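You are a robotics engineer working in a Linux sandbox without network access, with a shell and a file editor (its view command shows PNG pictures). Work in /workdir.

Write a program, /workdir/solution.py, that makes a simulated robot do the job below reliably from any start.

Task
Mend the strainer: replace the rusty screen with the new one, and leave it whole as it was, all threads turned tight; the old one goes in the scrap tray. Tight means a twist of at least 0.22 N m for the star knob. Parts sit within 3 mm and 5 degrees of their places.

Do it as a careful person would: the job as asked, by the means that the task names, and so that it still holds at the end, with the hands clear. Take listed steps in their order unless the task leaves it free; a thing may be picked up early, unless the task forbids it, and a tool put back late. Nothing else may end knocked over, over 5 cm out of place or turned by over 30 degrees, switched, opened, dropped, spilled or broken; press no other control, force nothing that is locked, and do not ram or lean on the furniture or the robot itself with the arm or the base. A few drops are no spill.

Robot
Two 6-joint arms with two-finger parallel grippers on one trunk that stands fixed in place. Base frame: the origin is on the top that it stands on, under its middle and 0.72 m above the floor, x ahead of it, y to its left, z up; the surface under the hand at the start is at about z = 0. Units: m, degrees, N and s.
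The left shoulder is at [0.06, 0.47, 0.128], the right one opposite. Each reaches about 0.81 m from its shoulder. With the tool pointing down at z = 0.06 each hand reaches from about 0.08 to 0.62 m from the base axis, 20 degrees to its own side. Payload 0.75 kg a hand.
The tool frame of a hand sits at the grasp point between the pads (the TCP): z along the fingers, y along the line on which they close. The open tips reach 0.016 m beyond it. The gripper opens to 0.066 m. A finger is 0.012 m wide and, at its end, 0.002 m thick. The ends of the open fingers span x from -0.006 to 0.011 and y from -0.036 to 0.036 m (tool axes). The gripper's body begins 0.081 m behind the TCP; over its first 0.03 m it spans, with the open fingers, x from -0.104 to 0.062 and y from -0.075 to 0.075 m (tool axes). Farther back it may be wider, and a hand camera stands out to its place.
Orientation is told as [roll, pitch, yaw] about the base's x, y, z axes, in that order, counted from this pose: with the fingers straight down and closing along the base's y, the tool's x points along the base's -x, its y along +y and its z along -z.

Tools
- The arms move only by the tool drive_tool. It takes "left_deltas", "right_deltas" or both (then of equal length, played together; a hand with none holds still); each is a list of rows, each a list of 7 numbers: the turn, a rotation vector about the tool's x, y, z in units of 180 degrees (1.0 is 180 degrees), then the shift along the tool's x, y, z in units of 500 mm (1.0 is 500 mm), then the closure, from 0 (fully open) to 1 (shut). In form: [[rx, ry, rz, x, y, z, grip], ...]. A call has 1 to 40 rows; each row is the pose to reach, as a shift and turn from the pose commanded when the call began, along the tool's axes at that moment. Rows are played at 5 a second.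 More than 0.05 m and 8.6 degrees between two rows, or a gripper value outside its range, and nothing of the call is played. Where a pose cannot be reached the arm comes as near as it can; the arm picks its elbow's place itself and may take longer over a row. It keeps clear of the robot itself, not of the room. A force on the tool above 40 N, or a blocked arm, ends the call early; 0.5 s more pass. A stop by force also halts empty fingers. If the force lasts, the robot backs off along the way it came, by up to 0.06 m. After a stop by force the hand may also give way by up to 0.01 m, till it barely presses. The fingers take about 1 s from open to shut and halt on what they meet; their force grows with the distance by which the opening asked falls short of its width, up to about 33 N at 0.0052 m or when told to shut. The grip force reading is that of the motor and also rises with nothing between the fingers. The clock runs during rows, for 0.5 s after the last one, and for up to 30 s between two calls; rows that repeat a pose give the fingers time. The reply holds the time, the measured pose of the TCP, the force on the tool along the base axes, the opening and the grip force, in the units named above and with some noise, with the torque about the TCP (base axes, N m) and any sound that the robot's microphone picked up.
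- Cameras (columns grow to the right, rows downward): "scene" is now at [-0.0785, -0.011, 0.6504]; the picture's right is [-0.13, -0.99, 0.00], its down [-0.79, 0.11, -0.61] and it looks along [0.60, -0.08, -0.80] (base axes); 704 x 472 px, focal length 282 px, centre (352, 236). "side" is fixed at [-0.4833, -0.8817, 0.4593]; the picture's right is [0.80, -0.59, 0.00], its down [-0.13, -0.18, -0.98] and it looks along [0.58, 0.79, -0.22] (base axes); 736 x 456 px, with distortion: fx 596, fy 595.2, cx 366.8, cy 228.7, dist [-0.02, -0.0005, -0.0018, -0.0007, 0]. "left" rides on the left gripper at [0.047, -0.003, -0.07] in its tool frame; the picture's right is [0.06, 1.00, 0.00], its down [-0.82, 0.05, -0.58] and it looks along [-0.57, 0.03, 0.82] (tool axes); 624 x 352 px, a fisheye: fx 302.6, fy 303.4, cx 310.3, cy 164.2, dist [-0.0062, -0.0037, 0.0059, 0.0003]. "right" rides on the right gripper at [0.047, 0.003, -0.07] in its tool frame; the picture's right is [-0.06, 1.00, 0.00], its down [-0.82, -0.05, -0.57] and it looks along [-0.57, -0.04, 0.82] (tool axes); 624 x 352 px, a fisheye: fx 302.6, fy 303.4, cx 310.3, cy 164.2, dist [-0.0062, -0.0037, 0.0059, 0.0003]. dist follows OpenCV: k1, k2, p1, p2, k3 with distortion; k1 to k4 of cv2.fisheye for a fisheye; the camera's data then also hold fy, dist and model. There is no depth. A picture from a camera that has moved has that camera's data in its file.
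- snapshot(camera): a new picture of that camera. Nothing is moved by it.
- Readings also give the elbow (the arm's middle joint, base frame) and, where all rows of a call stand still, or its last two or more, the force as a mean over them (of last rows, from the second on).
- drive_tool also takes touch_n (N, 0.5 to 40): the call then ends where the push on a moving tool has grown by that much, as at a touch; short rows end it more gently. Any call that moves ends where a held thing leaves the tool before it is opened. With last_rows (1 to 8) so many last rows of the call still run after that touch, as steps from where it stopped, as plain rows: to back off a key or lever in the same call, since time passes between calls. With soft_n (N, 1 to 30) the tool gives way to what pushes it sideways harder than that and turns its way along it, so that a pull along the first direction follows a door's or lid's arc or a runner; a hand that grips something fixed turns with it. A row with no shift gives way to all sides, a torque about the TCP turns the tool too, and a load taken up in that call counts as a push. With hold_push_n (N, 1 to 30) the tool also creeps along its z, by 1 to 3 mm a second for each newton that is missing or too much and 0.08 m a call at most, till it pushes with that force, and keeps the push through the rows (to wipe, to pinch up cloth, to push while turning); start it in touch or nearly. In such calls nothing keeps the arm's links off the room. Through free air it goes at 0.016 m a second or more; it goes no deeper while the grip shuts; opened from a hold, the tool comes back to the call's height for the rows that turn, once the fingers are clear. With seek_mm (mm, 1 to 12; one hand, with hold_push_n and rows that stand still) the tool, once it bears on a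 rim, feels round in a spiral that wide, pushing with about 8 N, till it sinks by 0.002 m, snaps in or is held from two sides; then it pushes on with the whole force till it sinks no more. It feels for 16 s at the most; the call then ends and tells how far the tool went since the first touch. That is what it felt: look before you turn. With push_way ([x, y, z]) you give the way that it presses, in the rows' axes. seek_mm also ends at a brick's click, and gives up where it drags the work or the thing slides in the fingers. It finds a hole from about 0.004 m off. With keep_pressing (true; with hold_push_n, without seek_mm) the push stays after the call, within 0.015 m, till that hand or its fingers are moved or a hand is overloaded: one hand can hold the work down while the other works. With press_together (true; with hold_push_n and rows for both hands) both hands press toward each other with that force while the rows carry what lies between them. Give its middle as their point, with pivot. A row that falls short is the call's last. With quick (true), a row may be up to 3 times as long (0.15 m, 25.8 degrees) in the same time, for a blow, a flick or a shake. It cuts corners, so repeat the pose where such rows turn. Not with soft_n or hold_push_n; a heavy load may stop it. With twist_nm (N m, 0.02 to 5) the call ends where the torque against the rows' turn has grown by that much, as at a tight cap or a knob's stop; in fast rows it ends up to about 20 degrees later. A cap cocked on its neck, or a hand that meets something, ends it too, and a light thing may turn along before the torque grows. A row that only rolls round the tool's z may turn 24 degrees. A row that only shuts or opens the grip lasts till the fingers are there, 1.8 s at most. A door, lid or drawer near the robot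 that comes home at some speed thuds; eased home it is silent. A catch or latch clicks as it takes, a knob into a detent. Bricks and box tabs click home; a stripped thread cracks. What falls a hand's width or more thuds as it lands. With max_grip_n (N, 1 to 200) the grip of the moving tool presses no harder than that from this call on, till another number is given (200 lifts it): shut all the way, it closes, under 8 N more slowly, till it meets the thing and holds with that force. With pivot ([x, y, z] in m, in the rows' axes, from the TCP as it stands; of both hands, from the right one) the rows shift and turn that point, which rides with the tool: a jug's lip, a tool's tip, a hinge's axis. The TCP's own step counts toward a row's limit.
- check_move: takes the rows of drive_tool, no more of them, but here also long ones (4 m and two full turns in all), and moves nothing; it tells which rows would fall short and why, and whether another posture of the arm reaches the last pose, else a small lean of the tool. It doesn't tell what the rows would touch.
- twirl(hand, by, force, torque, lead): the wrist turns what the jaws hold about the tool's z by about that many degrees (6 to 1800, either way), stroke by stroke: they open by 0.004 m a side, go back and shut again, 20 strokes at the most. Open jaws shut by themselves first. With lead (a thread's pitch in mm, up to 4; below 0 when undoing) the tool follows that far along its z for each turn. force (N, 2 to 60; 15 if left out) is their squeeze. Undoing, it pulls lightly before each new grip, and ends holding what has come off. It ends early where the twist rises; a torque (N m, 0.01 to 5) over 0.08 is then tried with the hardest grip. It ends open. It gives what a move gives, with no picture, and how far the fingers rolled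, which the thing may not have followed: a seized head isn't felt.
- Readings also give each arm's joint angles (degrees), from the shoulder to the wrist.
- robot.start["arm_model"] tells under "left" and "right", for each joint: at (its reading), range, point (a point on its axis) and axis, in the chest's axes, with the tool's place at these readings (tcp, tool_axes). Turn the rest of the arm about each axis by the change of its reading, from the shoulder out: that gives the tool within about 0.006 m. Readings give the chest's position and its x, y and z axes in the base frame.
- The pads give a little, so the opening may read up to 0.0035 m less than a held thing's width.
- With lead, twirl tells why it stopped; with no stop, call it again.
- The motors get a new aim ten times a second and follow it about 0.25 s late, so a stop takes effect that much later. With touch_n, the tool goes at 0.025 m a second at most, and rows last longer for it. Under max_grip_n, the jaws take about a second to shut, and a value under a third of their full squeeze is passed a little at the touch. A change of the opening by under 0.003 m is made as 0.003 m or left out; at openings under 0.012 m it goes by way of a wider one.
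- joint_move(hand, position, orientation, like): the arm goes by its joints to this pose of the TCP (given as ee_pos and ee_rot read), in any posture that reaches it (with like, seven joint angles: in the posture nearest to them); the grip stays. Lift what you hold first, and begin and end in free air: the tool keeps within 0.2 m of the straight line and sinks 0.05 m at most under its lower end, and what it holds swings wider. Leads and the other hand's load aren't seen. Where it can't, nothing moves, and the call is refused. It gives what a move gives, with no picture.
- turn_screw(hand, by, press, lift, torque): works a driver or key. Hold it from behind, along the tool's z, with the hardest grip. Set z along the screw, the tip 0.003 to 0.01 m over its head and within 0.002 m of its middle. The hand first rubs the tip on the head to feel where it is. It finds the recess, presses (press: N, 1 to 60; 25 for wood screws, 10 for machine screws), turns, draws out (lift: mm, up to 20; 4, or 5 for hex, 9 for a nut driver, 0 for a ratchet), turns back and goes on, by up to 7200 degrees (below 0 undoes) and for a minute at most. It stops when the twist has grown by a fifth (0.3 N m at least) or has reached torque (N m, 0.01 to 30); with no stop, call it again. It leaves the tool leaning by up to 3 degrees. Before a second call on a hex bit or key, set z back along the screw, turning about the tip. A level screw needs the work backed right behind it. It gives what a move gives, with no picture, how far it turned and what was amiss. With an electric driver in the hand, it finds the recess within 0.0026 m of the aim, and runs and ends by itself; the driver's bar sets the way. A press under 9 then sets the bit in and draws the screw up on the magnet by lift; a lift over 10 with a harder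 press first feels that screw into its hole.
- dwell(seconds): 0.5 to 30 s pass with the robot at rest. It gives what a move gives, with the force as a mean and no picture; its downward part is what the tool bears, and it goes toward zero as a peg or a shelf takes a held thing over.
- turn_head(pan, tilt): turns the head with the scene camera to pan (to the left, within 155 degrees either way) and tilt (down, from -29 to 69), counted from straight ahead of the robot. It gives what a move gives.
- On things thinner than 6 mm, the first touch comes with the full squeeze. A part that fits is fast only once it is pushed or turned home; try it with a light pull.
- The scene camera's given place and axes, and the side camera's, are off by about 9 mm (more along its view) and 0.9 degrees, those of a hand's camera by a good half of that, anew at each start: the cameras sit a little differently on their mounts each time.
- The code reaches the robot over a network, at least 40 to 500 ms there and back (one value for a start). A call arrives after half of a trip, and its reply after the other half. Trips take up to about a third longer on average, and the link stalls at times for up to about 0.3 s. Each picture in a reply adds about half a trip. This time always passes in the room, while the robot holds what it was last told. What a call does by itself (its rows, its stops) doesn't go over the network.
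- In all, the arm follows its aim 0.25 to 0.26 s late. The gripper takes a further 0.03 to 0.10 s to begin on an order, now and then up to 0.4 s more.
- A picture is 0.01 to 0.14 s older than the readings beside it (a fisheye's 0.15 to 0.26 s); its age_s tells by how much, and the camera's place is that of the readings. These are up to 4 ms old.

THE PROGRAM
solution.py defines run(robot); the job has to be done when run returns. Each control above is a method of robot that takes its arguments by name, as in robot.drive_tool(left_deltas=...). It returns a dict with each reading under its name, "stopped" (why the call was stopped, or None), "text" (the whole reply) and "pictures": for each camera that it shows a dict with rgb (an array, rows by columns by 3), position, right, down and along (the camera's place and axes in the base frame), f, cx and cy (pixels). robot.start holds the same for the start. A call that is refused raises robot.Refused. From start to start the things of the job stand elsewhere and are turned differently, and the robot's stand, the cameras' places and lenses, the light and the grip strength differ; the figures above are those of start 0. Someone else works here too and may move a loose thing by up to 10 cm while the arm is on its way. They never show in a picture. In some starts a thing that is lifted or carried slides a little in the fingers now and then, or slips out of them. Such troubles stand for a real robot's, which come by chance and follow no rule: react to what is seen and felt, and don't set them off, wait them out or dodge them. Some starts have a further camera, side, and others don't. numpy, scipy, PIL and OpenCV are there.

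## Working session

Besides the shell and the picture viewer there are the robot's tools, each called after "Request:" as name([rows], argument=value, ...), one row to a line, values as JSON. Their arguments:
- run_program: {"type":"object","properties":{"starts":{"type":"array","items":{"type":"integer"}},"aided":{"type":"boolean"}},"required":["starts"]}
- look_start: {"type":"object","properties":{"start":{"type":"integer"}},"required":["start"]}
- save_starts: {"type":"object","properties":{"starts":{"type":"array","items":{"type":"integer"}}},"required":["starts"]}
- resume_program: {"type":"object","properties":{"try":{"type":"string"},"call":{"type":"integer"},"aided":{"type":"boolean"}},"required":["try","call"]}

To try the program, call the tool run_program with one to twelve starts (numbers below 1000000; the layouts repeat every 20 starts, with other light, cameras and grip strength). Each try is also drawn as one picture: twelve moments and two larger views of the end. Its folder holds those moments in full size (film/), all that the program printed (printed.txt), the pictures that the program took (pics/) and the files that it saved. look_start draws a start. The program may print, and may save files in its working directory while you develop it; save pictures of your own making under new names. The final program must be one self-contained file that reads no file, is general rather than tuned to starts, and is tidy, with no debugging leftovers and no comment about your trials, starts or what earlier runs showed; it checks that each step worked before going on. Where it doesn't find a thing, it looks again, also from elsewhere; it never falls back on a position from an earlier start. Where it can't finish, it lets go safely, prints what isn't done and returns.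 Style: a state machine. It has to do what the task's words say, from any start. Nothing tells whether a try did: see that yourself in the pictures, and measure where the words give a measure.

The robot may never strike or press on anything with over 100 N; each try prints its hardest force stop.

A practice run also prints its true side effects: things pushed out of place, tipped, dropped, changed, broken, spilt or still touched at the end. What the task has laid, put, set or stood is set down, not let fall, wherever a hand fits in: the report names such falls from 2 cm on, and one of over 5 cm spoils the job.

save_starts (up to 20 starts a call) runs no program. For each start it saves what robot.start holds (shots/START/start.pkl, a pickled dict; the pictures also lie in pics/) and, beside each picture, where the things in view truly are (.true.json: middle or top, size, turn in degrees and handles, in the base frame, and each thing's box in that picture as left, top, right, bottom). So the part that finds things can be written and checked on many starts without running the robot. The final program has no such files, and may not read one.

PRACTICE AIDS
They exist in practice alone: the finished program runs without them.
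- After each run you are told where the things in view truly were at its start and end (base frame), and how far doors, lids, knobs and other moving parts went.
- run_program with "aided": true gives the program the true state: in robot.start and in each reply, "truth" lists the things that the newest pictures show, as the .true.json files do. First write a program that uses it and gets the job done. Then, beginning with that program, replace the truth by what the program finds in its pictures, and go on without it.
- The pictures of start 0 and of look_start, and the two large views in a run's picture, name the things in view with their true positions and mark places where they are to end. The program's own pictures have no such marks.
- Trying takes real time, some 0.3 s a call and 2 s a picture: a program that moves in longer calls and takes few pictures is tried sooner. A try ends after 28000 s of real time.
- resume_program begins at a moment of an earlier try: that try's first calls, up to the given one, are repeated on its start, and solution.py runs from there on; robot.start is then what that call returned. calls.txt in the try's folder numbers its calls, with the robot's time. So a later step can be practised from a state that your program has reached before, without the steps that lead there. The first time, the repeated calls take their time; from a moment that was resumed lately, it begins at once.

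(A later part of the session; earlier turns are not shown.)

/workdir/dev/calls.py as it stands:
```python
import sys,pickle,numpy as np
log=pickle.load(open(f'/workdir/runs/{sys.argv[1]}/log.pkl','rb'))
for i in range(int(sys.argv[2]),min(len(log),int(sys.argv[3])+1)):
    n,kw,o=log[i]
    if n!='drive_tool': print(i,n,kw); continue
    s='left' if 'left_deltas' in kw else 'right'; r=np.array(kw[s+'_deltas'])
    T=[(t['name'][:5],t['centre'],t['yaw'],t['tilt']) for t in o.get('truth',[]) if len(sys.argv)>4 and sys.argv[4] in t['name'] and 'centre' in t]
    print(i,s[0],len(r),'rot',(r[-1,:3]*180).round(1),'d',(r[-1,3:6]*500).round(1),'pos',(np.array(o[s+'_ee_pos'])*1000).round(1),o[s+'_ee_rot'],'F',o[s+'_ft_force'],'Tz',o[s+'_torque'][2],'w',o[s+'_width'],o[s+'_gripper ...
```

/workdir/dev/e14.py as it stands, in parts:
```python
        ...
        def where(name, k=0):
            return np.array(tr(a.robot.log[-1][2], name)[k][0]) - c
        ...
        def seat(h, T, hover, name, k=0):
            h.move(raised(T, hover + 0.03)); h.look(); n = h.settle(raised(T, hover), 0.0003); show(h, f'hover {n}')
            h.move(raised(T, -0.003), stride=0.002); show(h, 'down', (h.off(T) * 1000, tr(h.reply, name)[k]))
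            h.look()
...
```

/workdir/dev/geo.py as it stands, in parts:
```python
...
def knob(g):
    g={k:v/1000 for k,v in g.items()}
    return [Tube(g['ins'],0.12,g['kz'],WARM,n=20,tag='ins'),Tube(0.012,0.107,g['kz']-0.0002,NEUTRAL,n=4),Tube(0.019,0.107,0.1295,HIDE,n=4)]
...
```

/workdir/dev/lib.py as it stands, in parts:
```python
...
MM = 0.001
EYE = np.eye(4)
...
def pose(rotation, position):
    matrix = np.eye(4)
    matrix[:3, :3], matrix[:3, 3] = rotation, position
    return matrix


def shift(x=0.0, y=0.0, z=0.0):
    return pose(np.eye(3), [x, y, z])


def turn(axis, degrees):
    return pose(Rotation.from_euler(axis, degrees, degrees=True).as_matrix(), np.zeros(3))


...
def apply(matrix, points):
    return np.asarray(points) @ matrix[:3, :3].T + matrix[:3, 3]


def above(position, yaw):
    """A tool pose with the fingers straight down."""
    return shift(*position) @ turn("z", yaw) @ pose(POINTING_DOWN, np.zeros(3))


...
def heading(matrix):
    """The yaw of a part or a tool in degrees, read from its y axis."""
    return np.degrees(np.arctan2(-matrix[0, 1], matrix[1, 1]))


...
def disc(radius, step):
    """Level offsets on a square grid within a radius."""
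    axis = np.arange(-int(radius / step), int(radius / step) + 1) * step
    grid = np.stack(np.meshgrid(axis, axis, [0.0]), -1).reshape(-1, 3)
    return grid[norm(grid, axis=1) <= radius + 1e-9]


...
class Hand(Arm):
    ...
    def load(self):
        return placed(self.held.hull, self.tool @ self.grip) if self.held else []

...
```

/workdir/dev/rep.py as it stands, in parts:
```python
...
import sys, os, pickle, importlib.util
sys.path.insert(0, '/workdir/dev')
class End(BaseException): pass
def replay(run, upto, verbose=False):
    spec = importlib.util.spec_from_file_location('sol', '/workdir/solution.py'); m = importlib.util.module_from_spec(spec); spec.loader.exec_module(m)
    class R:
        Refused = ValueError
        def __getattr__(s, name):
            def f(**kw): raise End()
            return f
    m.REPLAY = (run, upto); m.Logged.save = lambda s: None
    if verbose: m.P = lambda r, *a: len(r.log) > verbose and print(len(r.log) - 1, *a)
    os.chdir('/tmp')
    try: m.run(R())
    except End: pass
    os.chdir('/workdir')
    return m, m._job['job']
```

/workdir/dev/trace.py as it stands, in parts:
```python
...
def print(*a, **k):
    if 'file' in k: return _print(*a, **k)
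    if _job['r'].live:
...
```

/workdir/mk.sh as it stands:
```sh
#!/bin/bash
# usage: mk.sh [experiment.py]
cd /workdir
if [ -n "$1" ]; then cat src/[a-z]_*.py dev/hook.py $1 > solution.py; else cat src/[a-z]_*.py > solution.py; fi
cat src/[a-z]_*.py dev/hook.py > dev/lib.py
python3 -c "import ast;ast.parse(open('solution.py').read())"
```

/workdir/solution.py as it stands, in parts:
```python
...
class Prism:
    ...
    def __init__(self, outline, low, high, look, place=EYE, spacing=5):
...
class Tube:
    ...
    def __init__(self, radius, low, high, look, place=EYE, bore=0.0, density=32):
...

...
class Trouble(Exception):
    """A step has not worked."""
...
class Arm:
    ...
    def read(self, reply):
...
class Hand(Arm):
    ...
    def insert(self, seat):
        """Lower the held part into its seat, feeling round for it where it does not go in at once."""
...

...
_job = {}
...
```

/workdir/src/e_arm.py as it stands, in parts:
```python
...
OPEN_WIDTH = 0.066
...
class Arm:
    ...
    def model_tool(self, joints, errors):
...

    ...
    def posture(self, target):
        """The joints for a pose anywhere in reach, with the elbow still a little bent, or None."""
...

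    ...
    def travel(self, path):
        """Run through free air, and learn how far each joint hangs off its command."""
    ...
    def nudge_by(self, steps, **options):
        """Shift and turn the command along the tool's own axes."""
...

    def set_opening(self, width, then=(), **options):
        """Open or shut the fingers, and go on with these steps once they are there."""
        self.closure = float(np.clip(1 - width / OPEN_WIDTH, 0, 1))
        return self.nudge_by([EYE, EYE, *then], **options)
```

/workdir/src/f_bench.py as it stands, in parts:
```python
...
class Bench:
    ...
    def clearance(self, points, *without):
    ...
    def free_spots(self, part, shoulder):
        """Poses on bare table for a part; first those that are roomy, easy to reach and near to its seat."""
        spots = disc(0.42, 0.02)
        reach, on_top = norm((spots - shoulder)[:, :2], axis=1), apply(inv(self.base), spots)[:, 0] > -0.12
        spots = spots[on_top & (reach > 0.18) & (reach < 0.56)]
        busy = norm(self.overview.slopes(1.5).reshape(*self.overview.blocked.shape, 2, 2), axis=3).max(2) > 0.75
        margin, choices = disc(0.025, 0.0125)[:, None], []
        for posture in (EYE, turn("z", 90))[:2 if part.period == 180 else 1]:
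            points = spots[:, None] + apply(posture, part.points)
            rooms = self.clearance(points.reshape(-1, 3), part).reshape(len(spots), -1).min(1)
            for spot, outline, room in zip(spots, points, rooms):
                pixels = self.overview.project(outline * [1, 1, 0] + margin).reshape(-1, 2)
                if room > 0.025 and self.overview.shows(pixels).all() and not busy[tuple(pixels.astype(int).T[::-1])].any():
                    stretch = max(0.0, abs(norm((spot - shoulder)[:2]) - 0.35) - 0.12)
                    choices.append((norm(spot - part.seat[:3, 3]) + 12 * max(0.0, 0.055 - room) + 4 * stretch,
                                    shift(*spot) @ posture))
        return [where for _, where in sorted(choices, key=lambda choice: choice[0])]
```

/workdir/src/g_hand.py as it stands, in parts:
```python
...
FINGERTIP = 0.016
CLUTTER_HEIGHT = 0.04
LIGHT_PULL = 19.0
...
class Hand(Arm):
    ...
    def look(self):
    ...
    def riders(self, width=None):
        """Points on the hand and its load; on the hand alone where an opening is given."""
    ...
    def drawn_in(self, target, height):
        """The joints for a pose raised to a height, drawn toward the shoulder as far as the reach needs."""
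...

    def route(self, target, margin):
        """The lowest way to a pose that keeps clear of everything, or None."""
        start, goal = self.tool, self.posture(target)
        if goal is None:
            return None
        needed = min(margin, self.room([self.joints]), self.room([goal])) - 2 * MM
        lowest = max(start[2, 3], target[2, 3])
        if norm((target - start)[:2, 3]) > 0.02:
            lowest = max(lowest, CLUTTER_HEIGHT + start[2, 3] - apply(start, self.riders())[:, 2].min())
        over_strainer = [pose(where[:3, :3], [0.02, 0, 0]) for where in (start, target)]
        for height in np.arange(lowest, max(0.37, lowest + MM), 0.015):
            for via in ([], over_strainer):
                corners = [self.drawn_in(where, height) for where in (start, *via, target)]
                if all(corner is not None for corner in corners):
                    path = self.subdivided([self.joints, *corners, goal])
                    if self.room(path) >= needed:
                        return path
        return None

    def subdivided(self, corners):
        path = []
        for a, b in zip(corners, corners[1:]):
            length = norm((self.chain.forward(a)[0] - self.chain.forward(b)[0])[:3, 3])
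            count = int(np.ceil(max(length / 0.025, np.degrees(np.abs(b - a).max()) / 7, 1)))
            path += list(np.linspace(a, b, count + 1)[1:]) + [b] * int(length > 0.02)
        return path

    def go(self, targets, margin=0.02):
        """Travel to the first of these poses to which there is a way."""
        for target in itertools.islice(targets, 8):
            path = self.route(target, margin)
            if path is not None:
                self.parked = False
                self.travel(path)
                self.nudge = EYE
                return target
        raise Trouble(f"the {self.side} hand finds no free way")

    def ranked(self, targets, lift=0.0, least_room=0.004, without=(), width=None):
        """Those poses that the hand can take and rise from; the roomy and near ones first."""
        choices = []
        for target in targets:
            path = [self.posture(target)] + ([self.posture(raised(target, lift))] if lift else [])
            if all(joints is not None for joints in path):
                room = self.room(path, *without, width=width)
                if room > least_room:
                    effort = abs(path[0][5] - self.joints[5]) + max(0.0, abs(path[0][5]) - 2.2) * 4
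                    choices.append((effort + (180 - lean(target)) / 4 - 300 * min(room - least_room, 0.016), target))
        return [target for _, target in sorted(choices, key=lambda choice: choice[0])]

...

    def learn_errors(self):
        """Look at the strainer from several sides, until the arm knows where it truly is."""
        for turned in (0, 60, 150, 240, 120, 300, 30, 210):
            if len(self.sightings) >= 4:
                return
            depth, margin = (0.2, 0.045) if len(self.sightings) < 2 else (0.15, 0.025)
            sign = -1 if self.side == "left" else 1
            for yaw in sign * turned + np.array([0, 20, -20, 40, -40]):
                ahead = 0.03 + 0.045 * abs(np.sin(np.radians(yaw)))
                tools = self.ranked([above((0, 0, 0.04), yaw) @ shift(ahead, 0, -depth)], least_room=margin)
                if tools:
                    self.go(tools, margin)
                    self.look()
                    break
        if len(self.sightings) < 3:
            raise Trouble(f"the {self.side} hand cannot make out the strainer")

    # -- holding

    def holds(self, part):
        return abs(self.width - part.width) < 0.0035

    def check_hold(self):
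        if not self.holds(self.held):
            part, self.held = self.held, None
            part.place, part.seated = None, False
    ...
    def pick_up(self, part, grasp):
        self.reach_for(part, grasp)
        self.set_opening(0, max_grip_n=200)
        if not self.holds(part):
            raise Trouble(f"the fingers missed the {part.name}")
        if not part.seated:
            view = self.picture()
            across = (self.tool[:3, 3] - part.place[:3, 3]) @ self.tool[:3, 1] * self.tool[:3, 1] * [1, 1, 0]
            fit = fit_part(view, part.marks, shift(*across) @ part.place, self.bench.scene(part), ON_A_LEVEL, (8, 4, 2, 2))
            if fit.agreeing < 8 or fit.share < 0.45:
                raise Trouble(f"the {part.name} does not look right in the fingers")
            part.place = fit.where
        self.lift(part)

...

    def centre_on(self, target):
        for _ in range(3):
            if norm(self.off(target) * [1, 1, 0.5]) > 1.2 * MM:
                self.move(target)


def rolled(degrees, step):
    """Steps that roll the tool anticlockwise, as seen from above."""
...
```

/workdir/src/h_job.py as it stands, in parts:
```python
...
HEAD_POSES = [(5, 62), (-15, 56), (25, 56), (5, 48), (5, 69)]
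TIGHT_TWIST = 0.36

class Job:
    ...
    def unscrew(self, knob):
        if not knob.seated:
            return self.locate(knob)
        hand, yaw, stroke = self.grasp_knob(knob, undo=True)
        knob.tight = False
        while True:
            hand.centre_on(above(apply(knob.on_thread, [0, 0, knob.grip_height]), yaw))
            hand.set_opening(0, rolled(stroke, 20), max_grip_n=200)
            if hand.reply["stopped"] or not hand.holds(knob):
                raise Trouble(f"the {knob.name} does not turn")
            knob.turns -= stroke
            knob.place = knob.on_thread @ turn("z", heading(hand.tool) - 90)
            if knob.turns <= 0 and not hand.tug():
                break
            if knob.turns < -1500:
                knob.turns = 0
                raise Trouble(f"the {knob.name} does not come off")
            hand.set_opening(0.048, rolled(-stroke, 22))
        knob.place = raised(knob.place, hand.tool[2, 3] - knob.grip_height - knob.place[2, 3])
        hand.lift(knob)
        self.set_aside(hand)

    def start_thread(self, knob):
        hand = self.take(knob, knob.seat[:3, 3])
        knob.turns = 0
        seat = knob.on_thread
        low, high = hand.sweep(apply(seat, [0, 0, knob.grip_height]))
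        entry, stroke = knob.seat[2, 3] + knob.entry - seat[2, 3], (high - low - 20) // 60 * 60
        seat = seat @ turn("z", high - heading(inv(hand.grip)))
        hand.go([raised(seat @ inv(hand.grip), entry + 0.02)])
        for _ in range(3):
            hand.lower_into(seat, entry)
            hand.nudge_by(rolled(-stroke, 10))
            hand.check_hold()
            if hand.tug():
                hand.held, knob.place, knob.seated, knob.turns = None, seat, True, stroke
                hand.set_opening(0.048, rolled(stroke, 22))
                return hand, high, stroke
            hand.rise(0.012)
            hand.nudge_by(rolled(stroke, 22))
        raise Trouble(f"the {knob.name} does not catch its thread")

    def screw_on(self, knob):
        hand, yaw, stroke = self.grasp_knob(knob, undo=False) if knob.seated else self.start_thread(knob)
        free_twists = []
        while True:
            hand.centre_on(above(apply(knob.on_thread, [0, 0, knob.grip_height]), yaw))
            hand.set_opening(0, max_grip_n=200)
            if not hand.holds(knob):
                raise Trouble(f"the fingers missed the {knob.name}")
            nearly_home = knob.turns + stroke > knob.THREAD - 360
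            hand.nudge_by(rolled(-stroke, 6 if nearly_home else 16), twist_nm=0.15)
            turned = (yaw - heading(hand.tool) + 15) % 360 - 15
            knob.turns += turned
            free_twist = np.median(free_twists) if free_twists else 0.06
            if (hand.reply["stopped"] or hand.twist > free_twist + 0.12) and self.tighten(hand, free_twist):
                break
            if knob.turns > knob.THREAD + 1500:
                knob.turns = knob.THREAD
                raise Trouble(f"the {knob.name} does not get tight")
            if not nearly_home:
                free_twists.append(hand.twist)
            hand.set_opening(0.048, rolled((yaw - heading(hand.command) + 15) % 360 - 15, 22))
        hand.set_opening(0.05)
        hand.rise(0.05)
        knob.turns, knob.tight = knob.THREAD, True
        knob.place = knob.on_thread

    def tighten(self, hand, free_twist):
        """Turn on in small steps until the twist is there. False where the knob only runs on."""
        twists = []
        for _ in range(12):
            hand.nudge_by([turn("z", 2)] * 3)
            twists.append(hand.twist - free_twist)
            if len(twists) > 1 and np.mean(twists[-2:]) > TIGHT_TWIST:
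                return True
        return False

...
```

```bash
cd /workdir && python3 - <<'E'
import pickle,numpy as np
for run in ('018_start4','018_start9','018_start8'):
    log=pickle.load(open(f'runs/{run}/log.pkl','rb')); t=0; out=[]; prev={'left':0,'right':0}; tp=None
    for i,(n,kw,o) in enumerate(log):
        if n=='drive_tool':
            s='left' if 'left_deltas' in kw else 'right'; r=kw[s+'_deltas']; c=r[-1][6]
            if tp is not None and log[i-1][0]=='drive_tool': out.append((len(r),'%.2f>%.2f'%(prev[s],c) if c!=prev[s] else '',round(o['clock']-tp-.2*len(r),1),'mg' if 'max_grip_n' in kw else ''))
            prev[s]=c; tp=o['clock']
    print(run,out[:44])
E
```

```text
018_start4 [(9, '', 0.6, ''), (9, '', 0.6, ''), (21, '', 0.6, ''), (7, '', 0.6, ''), (8, '0.23>1.00', 1.3, 'mg'), (2, '1.00>0.24', 1.2, ''), (7, '', 0.6, ''), (2, '0.24>0.00', 0.8, ''), (6, '', 0.6, ''), (23, '', 0.6, ''), (8, '', 0.6, ''), (7, '', 0.6, ''), (11, '0.23>1.00', 0.7, 'mg'), (2, '1.00>0.24', 1.2, ''), (7, '', 0.6, ''), (2, '0.24>0.00', 0.7, ''), (6, '', 0.7, ''), (24, '', 0.6, ''), (8, '', 0.6, ''), (8, '', 0.6, ''), (7, '', 0.6, ''), (11, '0.23>1.00', 1.0, 'mg'), (2, '1.00>0.24', 1.4, ''), (7, '', 0.6, ''), (2, '0.24>0.00', 1.0, ''), (7, '', 0.7, ''), (23, '', 0.6, ''), (7, '', 0.6, ''), (11, '0.23>1.00', 0.4, 'mg'), (2, '1.00>0.24', 0.8, ''), (7, '', 0.6, ''), (2, '0.24>0.00', 0.8, ''), (5, '', 0.6, ''), (9, '', 0.6, ''), (8, '', 0.6, ''), (7, '', 0.6, ''), (2, '', 0.5, ''), (2, '', 0.6, ''), (8, '0.23>1.00', 0.8, 'mg'), (2, '1.00>0.24', 0.8, ''), (7, '', 0.6, ''), (2, '0.24>0.00', 0.8, ''), (5, '', 0.6, ''), (13, '', 0.7, '')]
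018_start9 [(18, '', 0.7, ''), (13, '', 0.8, ''), (8, '', 0.7, ''), (8, '', 0.7, ''), (8, '', 0.8, ''), (7, '', 0.7, ''), (2, '', 0.7, ''), (14, '0.23>1.00', 1.1, 'mg'), (13, '1.00>0.27', 0.9, ''), (3, '', 0.8, ''), (3, '', 0.7, ''), (3, '', 0.7, ''), (14, '0.27>1.00', -1.8, 'mg'), (2, '1.00>0.24', 0.9, ''), (7, '', 0.8, ''), (2, '0.24>0.00', 0.9, ''), (8, '', 0.8, ''), (10, '', 0.7, ''), (8, '', 0.7, ''), (8, '', 0.8, ''), (7, '', 0.7, ''), (2, '', 0.7, ''), (17, '0.23>1.00', 1.1, 'mg'), (16, '1.00>0.27', 0.9, ''), (2, '', 0.8, ''), (17, '0.27>1.00', 1.1, 'mg'), (16, '1.00>0.27', 0.9, ''), (17, '0.27>1.00', 1.1, 'mg'), (16, '1.00>0.27', 1.1, ''), (17, '0.27>1.00', 1.2, 'mg'), (16, '1.00>0.27', 0.9, ''), (2, '', 0.7, ''), (2, '', 0.7, ''), (17, '0.27>1.00', 1.2, 'mg'), (16, '1.00>0.27', 0.9, ''), (2, '', 0.7, ''), (17, '0.27>1.00', 1.0, 'mg'), (16, '1.00>0.27', 0.9, ''), (2, '', 0.8, ''), (17, '0.27>1.00', 1.1, 'mg'), (4, '', 0.7, ''), (1, '', 0.7, ''), (3, '', 0.7, ''), (27, '', 1.1, '')]
018_start8 [(16, '', 0.7, ''), (12, '', 0.7, ''), (40, '', 0.9, ''), (3, '', 0.6, ''), (7, '', 0.7, ''), (17, '0.23>1.00', 1.1, 'mg'), (16, '1.00>0.27', 1.3, ''), (2, '', 0.7, ''), (2, '', 0.7, ''), (17, '0.27>1.00', 1.1, 'mg'), (16, '1.00>0.27', 1.7, ''), (2, '', 0.7, ''), (17, '0.27>1.00', 1.2, 'mg'), (16, '1.00>0.27', 0.8, ''), (17, '0.27>1.00', 1.1, 'mg'), (16, '1.00>0.27', 1.3, ''), (2, '', 0.6, ''), (17, '0.27>1.00', 1.1, 'mg'), (16, '1.00>0.27', 1.9, ''), (2, '', 0.7, ''), (17, '0.27>1.00', 1.1, 'mg'), (16, '1.00>0.27', 1.6, ''), (2, '', 0.7, ''), (17, '0.27>1.00', 1.1, 'mg'), (16, '1.00>0.27', 1.9, ''), (2, '', 0.7, ''), (17, '0.27>1.00', 1.1, 'mg'), (3, '', 0.7, ''), (1, '', 0.7, ''), (3, '', 0.7, ''), (30, '', 1.0, ''), (6, '', 0.7, ''), (2, '1.00>0.23', 1.1, ''), (8, '', 0.6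, ''), (22, '', 0.7, ''), (12, '', 0.8, ''), (8, '', 0.7, ''), (7, '', 0.7, ''), (17, '0.23>1.00', 1.1, 'mg'), (16, '1.00>0.27', 1.8, ''), (2, '', 0.7, ''), (17, '0.27>1.00', 1.1, 'mg'), (16, '1.00>0.27', 1.7, ''), (2, '', 0.7, '')]
```

```bash
cd /workdir && grep -n -B6 -m1 "trouble: the left hand finds" runs/018_start0/trace.txt | cut -c1-170; echo; grep -B8 -A8 -m1 "^235" runs/018_start6/trace.txt | cut -c1-170; echo; grep -B6 -A3 -m1 "^132.*trouble" runs/018_start12/trace.txt | cut -c1-170; grep -B5 -A14 -m1 "^200.*trouble" runs/018_start12/trace.txt | cut -c1-170
cat > dev/t30.py <<'E'
import sys,traceback; sys.path.insert(0,'/workdir/dev')
import rep, importlib.util
src=open('/workdir/solution.py').read()
run,upto=sys.argv[1],int(sys.argv[2])
import builtins
old=importlib.util.module_from_spec
def patched(spec):
    m=old(spec); ex=spec.loader.exec_module
    def e(m):
        ex(m)
        def init(s,*a):
            Exception.__init__(s,*a); print(len(m._job['r'].log)-1,a,[f'{f.name}:{f.lineno}' for f in traceback.extract_stack()[-7:-1]])
        m.Trouble.__init__=init
    spec.loader.exec_module=e; return m
importlib.util.module_from_spec=patched
m,job=rep.replay(run,upto)
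E
python3 dev/t30.py 018_start0 126; python3 dev/t30.py 018_start6 236;  python3 dev/t30.py 018_start12 201
```

```text
51-118 t295 sink [-0.  -0.3  0. ] F [0.5, -0.9, 3.7]
52-120 t300 lift cover grip [ 0.4  0.3 33.6] h-44.8 l179.8 w 0.0466
53-121 t305 left go [-219.7   39.5   48.6] h-29.8 l179.8 off [ 1.2  2.5 -2.2] w 0.0466
54-125 t310 sight True (92, 0.77) nudge [ 0.9 -0.4 -0.6]
55-125 t310 confirm cover [-218.2   38.8   -0.8] h15.0 l0.0 0.95 (80, 1.0) [[-219, 39, 19, -75.0, 0]]
56-125 t310 ## done: lift off the cover
57:125 t310 ## trouble: the left hand finds no free way

226 t511 left go [-219.3  168.5  145.7] h-90.0 l180.0 off [-1.3  0.8 -1.9] w 0.0659
227 t511 sight False (0, 0.0) nudge [0. 0. 0.]
227 t511 confirm cover [-219.3  119.2   -0.1] h-44.9 l0.1 0.96 (81, 1.0) [[-219, 118, 19, -134.0, 0]]
229 t515 left go [-219.3  119.1   66.9] h-89.9 l179.9 off [ 3.1 -0.1 -0.4] w 0.0659
230 t515 sight False (0, 0.0) nudge [0. 0. 0.]
230 t515 confirm cover [-219.   118.3   -0.5] h-45.0 l0.1 0.95 (80, 1.0) [[-219, 118, 19, -134.0, 0]]
231 t517 settle 0 [ 0.6 -0.1 -0.5]
232 t519 sink [ 0.3 -1.6 -0.3] F [-0.9, -0.5, 3.9]
235 t523 lift cover grip [ 1.9 -0.1 33.2] h-44.8 l179.7 w 0.0466
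235 t523 ## trouble: the left hand finds no free way
237 t537 left go [-220.5   38.2   48.2] h-104.8 l179.7 off [-0.1  2.2 -0.1] w 0.0466
241 t543 ## trouble: the left hand finds no free way
244 t554 ## trouble: the left hand finds no free way
248 t566 left go [-194.6   83.6  145.3] h-120.0 l180.0 off [-1.   0.4  0.3] w 0.0656
249 t566 sight True (69, 0.66) nudge [ 0.1  0.1 -0.1]
249 t566 confirm cover [-219.9   41.4   -0.2] h-60.2 l0.1 0.95 (81, 1.0) [[-221, 40, 19, -150.0, 0]]
250 t568 ## trouble: the left hand finds no free way

125 t332 sink [1.2 0.2 1.5] F [0.8, -2.9, 4.0]
127 t336 lift cover grip [ 0.6 -1.  34.6] h-44.8 l179.8 w 0.0464
128 t340 left go [-219.    80.5   49.6] h-29.8 l179.8 off [-0.8  0.7  1.2] w 0.0464
132 t347 sight True (109, 0.74) nudge [-0.2  0.1 -0.1]
132 t347 confirm cover [-217.2   79.9   -0.2] h15.2 l0.0 0.96 (79, 1.0) [[-217, 80, 19, -80.0, 0]]
132 t347 ## done: lift off the cover
132 t347 ## trouble: the left hand finds no free way
135 t357 left go [  3.6 303.4 330. ] h-0.1 l180.0 off [-4.9  2.7  5.8] w 0.0659
136 t362 right go [-45.1 -37.9 240. ] h40.0 l180.0 off [-1.1  2.1 -9.7] w 0.0659
137 t362 sight True (176, 0.89) nudge [-0.1  0.  -0. ]
195 t489 sight False (18, 0.82) nudge [0. 0. 0.]
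195 t489 confirm cover [-217.2   80.    -0.4] h15.2 l0.0 0.95 (81, 1.0) [[-217, 80, 19, -80.0, 0]]
196 t492 settle 0 [ 0.4 -0.  -1.4]
197 t494 sink [ 0.8 -0.2 -0.7] F [0.0, -2.4, 5.4]
200 t498 lift cover grip [-0.6 -0.1 32.5] h-149.8 l179.6 w 0.0456
200 t498 ## trouble: the left hand finds no free way
202 t511 left go [-219.7   80.2   47.5] h-134.8 l179.6 off [-0.5 -1.6  1.3] w 0.0456
207 t521 left go [-195.4  121.7  145.3] h-120.0 l180.0 off [-2.9 -0.   4.4] w 0.0659
208 t521 sight True (95, 0.77) nudge [-0.   0.1  0.1]
208 t521 confirm cover [-220.9   78.9    0.1] h14.9 l0.0 0.94 (82, 1.0) [[-221, 79, 19, -80.0, 0]]
210 t526 left go [-220.9   78.9   67.1] h-135.1 l180.0 off [-0.6 -0.3  0.3] w 0.0659
211 t526 sight False (17, 1.0) nudge [0. 0. 0.]
211 t526 confirm cover [-221.    78.8   -0.2] h14.9 l0.1 0.95 (77, 1.0) [[-221, 79, 19, -80.0, 0]]
213 t531 settle 1 [-0.7  0.2 -0.6]
214 t533 sink [ 1.1 -0.6 -0.4] F [-0.1, -2.2, 4.0]
217 t536 lift cover grip [-0.9  0.  32.2] h-150.0 l179.7 w 0.0456
217 t536 ## trouble: the left hand finds no free way
219 t551 left go [-219.5   80.5   47.2] h-135.0 l179.7 off [-1.4 -2.4  0.6] w 0.0456
224 t561 left go [-196.2  121.9  145.3] h-120.0 l180.0 off [-1.9  0.4  3.3] w 0.0659
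225 t561 sight True (93, 0.76) nudge [ 0.1  0.  -0. ]
125 ('the left hand finds no free way',) ['scrap:1363', 'locate:1320', 'use:1255', 'park:1043', 'g:1578', 'go:1009']
calls 127 clock 312.3 real 18 cpu 19
34 ('the right star knob does not turn',) ['<module>:16', 'replay:15', 'run:1613', 'run:1513', 'unscrew:1399']
235 ('the left hand finds no free way',) ['run:1613', 'run:1513', 'fit:1369', 'insert:1171', 'g:1578', 'go:1009']
calls 237 clock 534.2 real 40 cpu 41
132 ('the left hand finds no free way',) ['scrap:1363', 'locate:1320', 'use:1255', 'park:1043', 'g:1578', 'go:1009']
200 ('the left hand finds no free way',) ['run:1613', 'run:1513', 'fit:1369', 'insert:1171', 'g:1578', 'go:1009']
calls 202 clock 509.9 real 38 cpu 40
```

```bash
cd /workdir && python3 dev/calls.py 018_start2 122 131 clamp | cut -c1-300; python3 - <<'E'
import pickle
log=pickle.load(open('/workdir/runs/018_start2/log.pkl','rb'))
for i in (126,127,128): print(log[i][2]['clock'],[l for l in log[i][2]['text'].split('\n') if not l.startswith(('left_','right_','chest','head','clock'))], log[i][2].keys() if i==127 else '')
E
ls runs/018_start2/pics | grep png | sed -n 14,30p
```

```text
122 l 8 rot [-0.2  0.4  0.2] d [ 2.7 -1.9  2. ] pos [ 95.3  96.4 136.6] [-0.4, -1.0, -92.6] F [-0.4, -1.4, 4.2] Tz 0.01 w 0.0449 0.0  ('clamp', [0.1, 0.101, 0.1], -89.0, 0)
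123 l 8 rot [ 0.1  0.4 -0.3] d [1.6 0.2 0.5] pos [ 95.3  98.6 135.8] [-0.5, -0.2, -92.2] F [-0.5, 0.7, 3.3] Tz -0.01 w 0.0449 0.0  ('clamp', [0.1, 0.101, 0.1], -89.0, 0)
124 l 6 rot [ 0.  -0.  -0.2] d [ 0.6  1.5 25.1] pos [ 96.   98.  111.3] [-0.5, -0.1, -92.2] F [-0.8, -1.4, 5.3] Tz 0.01 w 0.0449 0.0  ('clamp', [0.1, 0.101, 0.1], -89.0, 0)
125 l 2 rot [ 0.  0. -0.] d [ 0.  0. -0.] pos [ 95.7  98.  110.2] [-0.5, -0.2, -92.0] F [-0.8, -0.9, 8.5] Tz 0.02 w 0.0246 33.1  ('clamp', [0.1, 0.101, 0.1], -90.0, 0)
126 l 9 rot [-0.3 -2.4  0.1] d [ -1.7  -1.8 -55.7] pos [ 94.9  99.7 144.8] [-0.7, 0.6, -92.0] F [0.4, -0.6, -9.5] Tz 0.0 w 0.0246 32.7  ('clamp', [0.1, 0.103, 0.134], -89.0, 0)
127 l 29 rot [ 1.8  2.4 89. ] d [ 162.1 -163.7  128.1] pos [ 95.4  99.  149. ] [-0.6, 0.0, -92.0] F [-0.3, -1.3, 1.6] Tz 0.02 w 0.0 23.8 stopped in row 1 (left hand): the held thing left the tool; the comman ('clamp', [0.1, 0.102, 0.127], -90.0, 0)
128 l 2 rot [-0.  0. -0.] d [ 0. -0.  0.] pos [ 95.4  99.  148.9] [-0.6, 0.0, -92.0] F [0.0, -1.2, -0.7] Tz -0.03 w 0.0504 0.1  ('clamp', [0.1, 0.102, 0.127], -90.0, 0)
129 l 4 rot [ 0.4 -3.3  0. ] d [ -0.8  -2.2 -38.1] pos [ 92.9  99.3 175.8] [-1.3, -1.6, -92.0] F [-0.8, -0.7, -5.5] Tz 0.01 w 0.0504 0.1  ('clamp', [0.1, 0.102, 0.127], -90.0, 0)
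130 l 23 rot [ -2.3  -0.8 -89.1] d [ 258.    79.7 -165.1] pos [187.  361.  335.8] [-2.9, -0.5, -3.0] F [3.8, -5.0, 6.6] Tz 0.05 w 0.0504 0.0  ('clamp', [0.1, 0.102, 0.127], -90.0, 0)
131 snapshot {'camera': 'scene'}
305.7 ["left joints allow a turn about the tool's z of: [160.0, -180.0]"] 
308.1 ["left joints allow a turn about the tool's z of: [160.0, -180.0]", 'stopped in row 1 (left hand): the held thing left the tool; the commanded pose is now the measured one'] dict_keys(['stopped', 'text', 'clock', 'left_ee_pos', 'left_ee_rot', 'left_ft_force', 'left_torque', 'left_width', 'left_gripper_force', 'left_joint angles', 'left_elbow', 'right_ee_pos', 'right_ee_rot', 'right_ft_force', 'right_torque', 'right_width', 'right_gripper_force', 'right_joint angles', 'right_elbow', "left joints allow a turn about the tool's z of", 'chest position', 'chest axes', 'head pan, tilt', 'stopped in row 1 (left hand)', 'truth', 'pictures'])
309.8 ["left joints allow a turn about the tool's z of: [160.0, -180.0]"] 
027_left.png
088_left.png
092_left.png
096_left.png
146_left.png
150_left.png
161_scene.png
165_scene.png
168_right.png
170_right.png
172_right.png
174_right.png
176_right.png
179_right.png
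183_scene.png
186_scene.png
188_right.png
```

```bash
cd /workdir
cat > dev/ed.py <<'E'
def sub(f,a,b):
    f='/workdir/'+f; s=open(f).read(); assert s.count(a)==1,(f,a,s.count(a)); open(f,'w').write(s.replace(a,b))
def cut(f,a,b,new):
    f='/workdir/'+f; s=open(f).read(); i=s.index(a); j=s.index(b,i+1) if b else len(s); open(f,'w').write(s[:i]+new+s[j:])
E
python3 - <<'E'
import sys; sys.path.insert(0,'dev')
from ed import *
cut('src/e_arm.py','    def set_opening',None,'''    def set_opening(self, width):
        """Open or shut the fingers, and wait until they are there or squeeze something."""
        self.closure = float(np.clip(1 - width / OPEN_WIDTH, 0, 1))
        for _ in range(4):
            before = self.width
            self.nudge_by([EYE] * (2 if width else 4))
            squeezing = self.reply[f"{self.side}_gripper_force"] > 20 or abs(self.width - before) < 0.3 * MM
            if abs(self.width - width) < 2 * MM or (width == 0 and squeezing):
                return
        raise Trouble(f"the {self.side} fingers do not open")
''')
cut('src/g_hand.py','    def route','    def subdivided','''    def exits(self, where, needed):
        """Ways out from a pose: up over the clutter, then straight on or to a side with more room."""
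        height = max(where[2, 3], CLUTTER_HEIGHT + where[2, 3] - apply(where, self.riders())[:, 2].min())
        ways = []
        for aside in disc(0.1, 0.05):
            corners = [self.posture(where), self.drawn_in(where, height), self.drawn_in(shift(*aside) @ where, height)]
            if all(joints is not None for joints in corners) and self.room(self.subdivided(corners)) >= needed:
                ways.append((norm(aside) - 5 * self.room(corners[2:]), corners, shift(*aside) @ where))
        return [way[1:] for way in sorted(ways, key=lambda way: way[0])[:2]]

    def crossing(self, before, start, target, after, needed):
        """The lowest free way up from one pose, across and down to another, between given corners; or None."""
        lowest = max(self.model_tool(joints, self.errors)[2, 3] for joints in (before[-1], after[0]))
        if norm((target - start)[:2, 3]) > 0.02:
            lowest = max(lowest, CLUTTER_HEIGHT + start[2, 3] - apply(start, self.riders())[:, 2].min())
        over_strainer = [pose(where[:3, :3], [0.02, 0, 0]) for where in (start, target)]
        for height in np.arange(lowest, max(0.37, lowest + MM), 0.02):
            for via in ([], over_strainer):
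                corners = [self.drawn_in(where, height) for where in (start, *via, target)]
                if all(corner is not None for corner in corners):
                    path = self.subdivided(before + corners + after)
                    if self.room(path) >= needed:
                        return path
        return None

    def route(self, target, margin):
        """A way to a pose that keeps clear of everything, or None."""
        goal = self.posture(target)
        if goal is None:
            return None
        needed = min(margin, self.room([self.joints]), self.room([goal])) - 2 * MM
        path = self.crossing([self.joints], self.tool, target, [goal], needed)
        if path is None:
            for (before, start), (after, end) in itertools.product(self.exits(self.tool, needed),
                                                                   self.exits(target, needed)):
                path = path or self.crossing([self.joints] + before[1:], start, end, after[::-1], needed)
        return path

''')
cut('src/g_hand.py','    def go','    def ranked','''    def go(self, targets, margin=0.02):
        """Travel to the first of these poses to which there is a way."""
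        targets = iter(targets)
        for target in itertools.islice(targets, 6):
            path = self.route(target, margin) or self.route(target, margin / 2)
            if path is not None:
                self.parked = False
                self.travel(path)
                self.nudge = EYE
                return target
        raise Trouble(f"the {self.side} hand finds no free way")

''')
sub('src/g_hand.py','        targets = iter(targets)\n','')
cut('src/g_hand.py','    def learn_errors','    # -- holding','''    def learn_errors(self):
        """Look at the strainer from several sides, until the arm knows where it truly is."""
        rolls = []
        while len(self.sightings) < 4:
            depth, margin = (0.2, 0.045) if len(self.sightings) < 2 else (0.15, 0.025)
            choices = []
            for yaw, further in itertools.product(range(0, 360, 20), (0, 0.05, 0.1, 0.15)):
                ahead = 0.03 + 0.045 * abs(np.sin(np.radians(yaw))) + further
                for tool in self.ranked([above((0, 0, 0.04), yaw) @ shift(ahead, 0, -depth)], least_room=margin):
                    roll = self.posture(tool)[5]
                    novelty = min([abs(roll - other) for other in rolls] + [1.2])
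                    choices.append((novelty - 4 * further - 0.1 * abs(roll - self.joints[5]), tool))
            if len(rolls) == 8 or not choices:
                raise Trouble(f"the {self.side} hand cannot make out the strainer")
            self.go([tool for _, tool in sorted(choices, key=lambda choice: -choice[0])], margin)
            self.look()
            rolls.append(self.joints[5])

''')
sub('src/g_hand.py','CLUTTER_HEIGHT = 0.04','CLUTTER_HEIGHT = 0.08')
sub('src/g_hand.py','self.set_opening(0, max_grip_n=200)','self.set_opening(0)')
sub('src/f_bench.py','''        margin, choices = disc(0.025, 0.0125)[:, None], []
''','''        headroom = np.min([self.clearance(spots + [0, 0, height], part) for height in (0.18, 0.26, 0.34)], axis=0)
        awkward = 4 * np.maximum(0, abs(norm((spots - shoulder)[:, :2], axis=1) - 0.35) - 0.12) + 4 * np.maximum(0, 0.14 - headroom)
        margin, choices = disc(0.025, 0.0125)[:, None], []
''')
sub('src/f_bench.py','''            for spot, outline, room in zip(spots, points, rooms):
''','''            costs = norm(spots - part.seat[:3, 3], axis=1) + awkward + 12 * np.maximum(0, 0.055 - rooms)
            for spot, outline, room, cost in zip(spots, points, rooms, costs):
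''')
sub('src/f_bench.py','''                    stretch = max(0.0, abs(norm((spot - shoulder)[:2]) - 0.35) - 0.12)
                    choices.append((norm(spot - part.seat[:3, 3]) + 12 * max(0.0, 0.055 - room) + 4 * stretch,
                                    shift(*spot) @ posture))
''','''                    choices.append((cost, shift(*spot) @ posture))
''')
f='src/h_job.py'
sub(f,'''            hand.set_opening(0, rolled(stroke, 20), max_grip_n=200)
            if hand.reply["stopped"] or not hand.holds(knob):
''','''            hand.set_opening(0)
            if not (hand.holds(knob) and hand.nudge_by(rolled(stroke, 8 if knob.turns >= knob.THREAD else 20))
                    and hand.holds(knob)):
''')
sub(f,'''            hand.set_opening(0.048, rolled(-stroke, 22))
''','''            hand.wind_back(-stroke)
''')
sub(f,'hand.set_opening(0.048, rolled(stroke, 22))','hand.wind_back(stroke)')
sub(f,'hand.set_opening(0, max_grip_n=200)','hand.set_opening(0)')
sub(f,'hand.set_opening(0.048, rolled((yaw - heading(hand.command) + 15) % 360 - 15, 22))','hand.wind_back((yaw - heading(hand.command) + 15) % 360 - 15)')
sub(f,'TIGHT_TWIST = 0.36','TIGHT_TWIST = 0.42')
sub(f,'for _ in range(12):\n            hand.nudge_by([turn("z", 2)] * 3)','for _ in range(16):\n            hand.nudge_by([turn("z", 2.5)] * 3)')
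sub('src/g_hand.py','''    def centre_on(self, target):''','''    def wind_back(self, degrees):
        self.set_opening(0.05)
        self.nudge_by(rolled(degrees, 22))

    def centre_on(self, target):''')
E
grep -n "max_grip" src/*; ./mk.sh dev/trace.py
```

```text
(no output)
```

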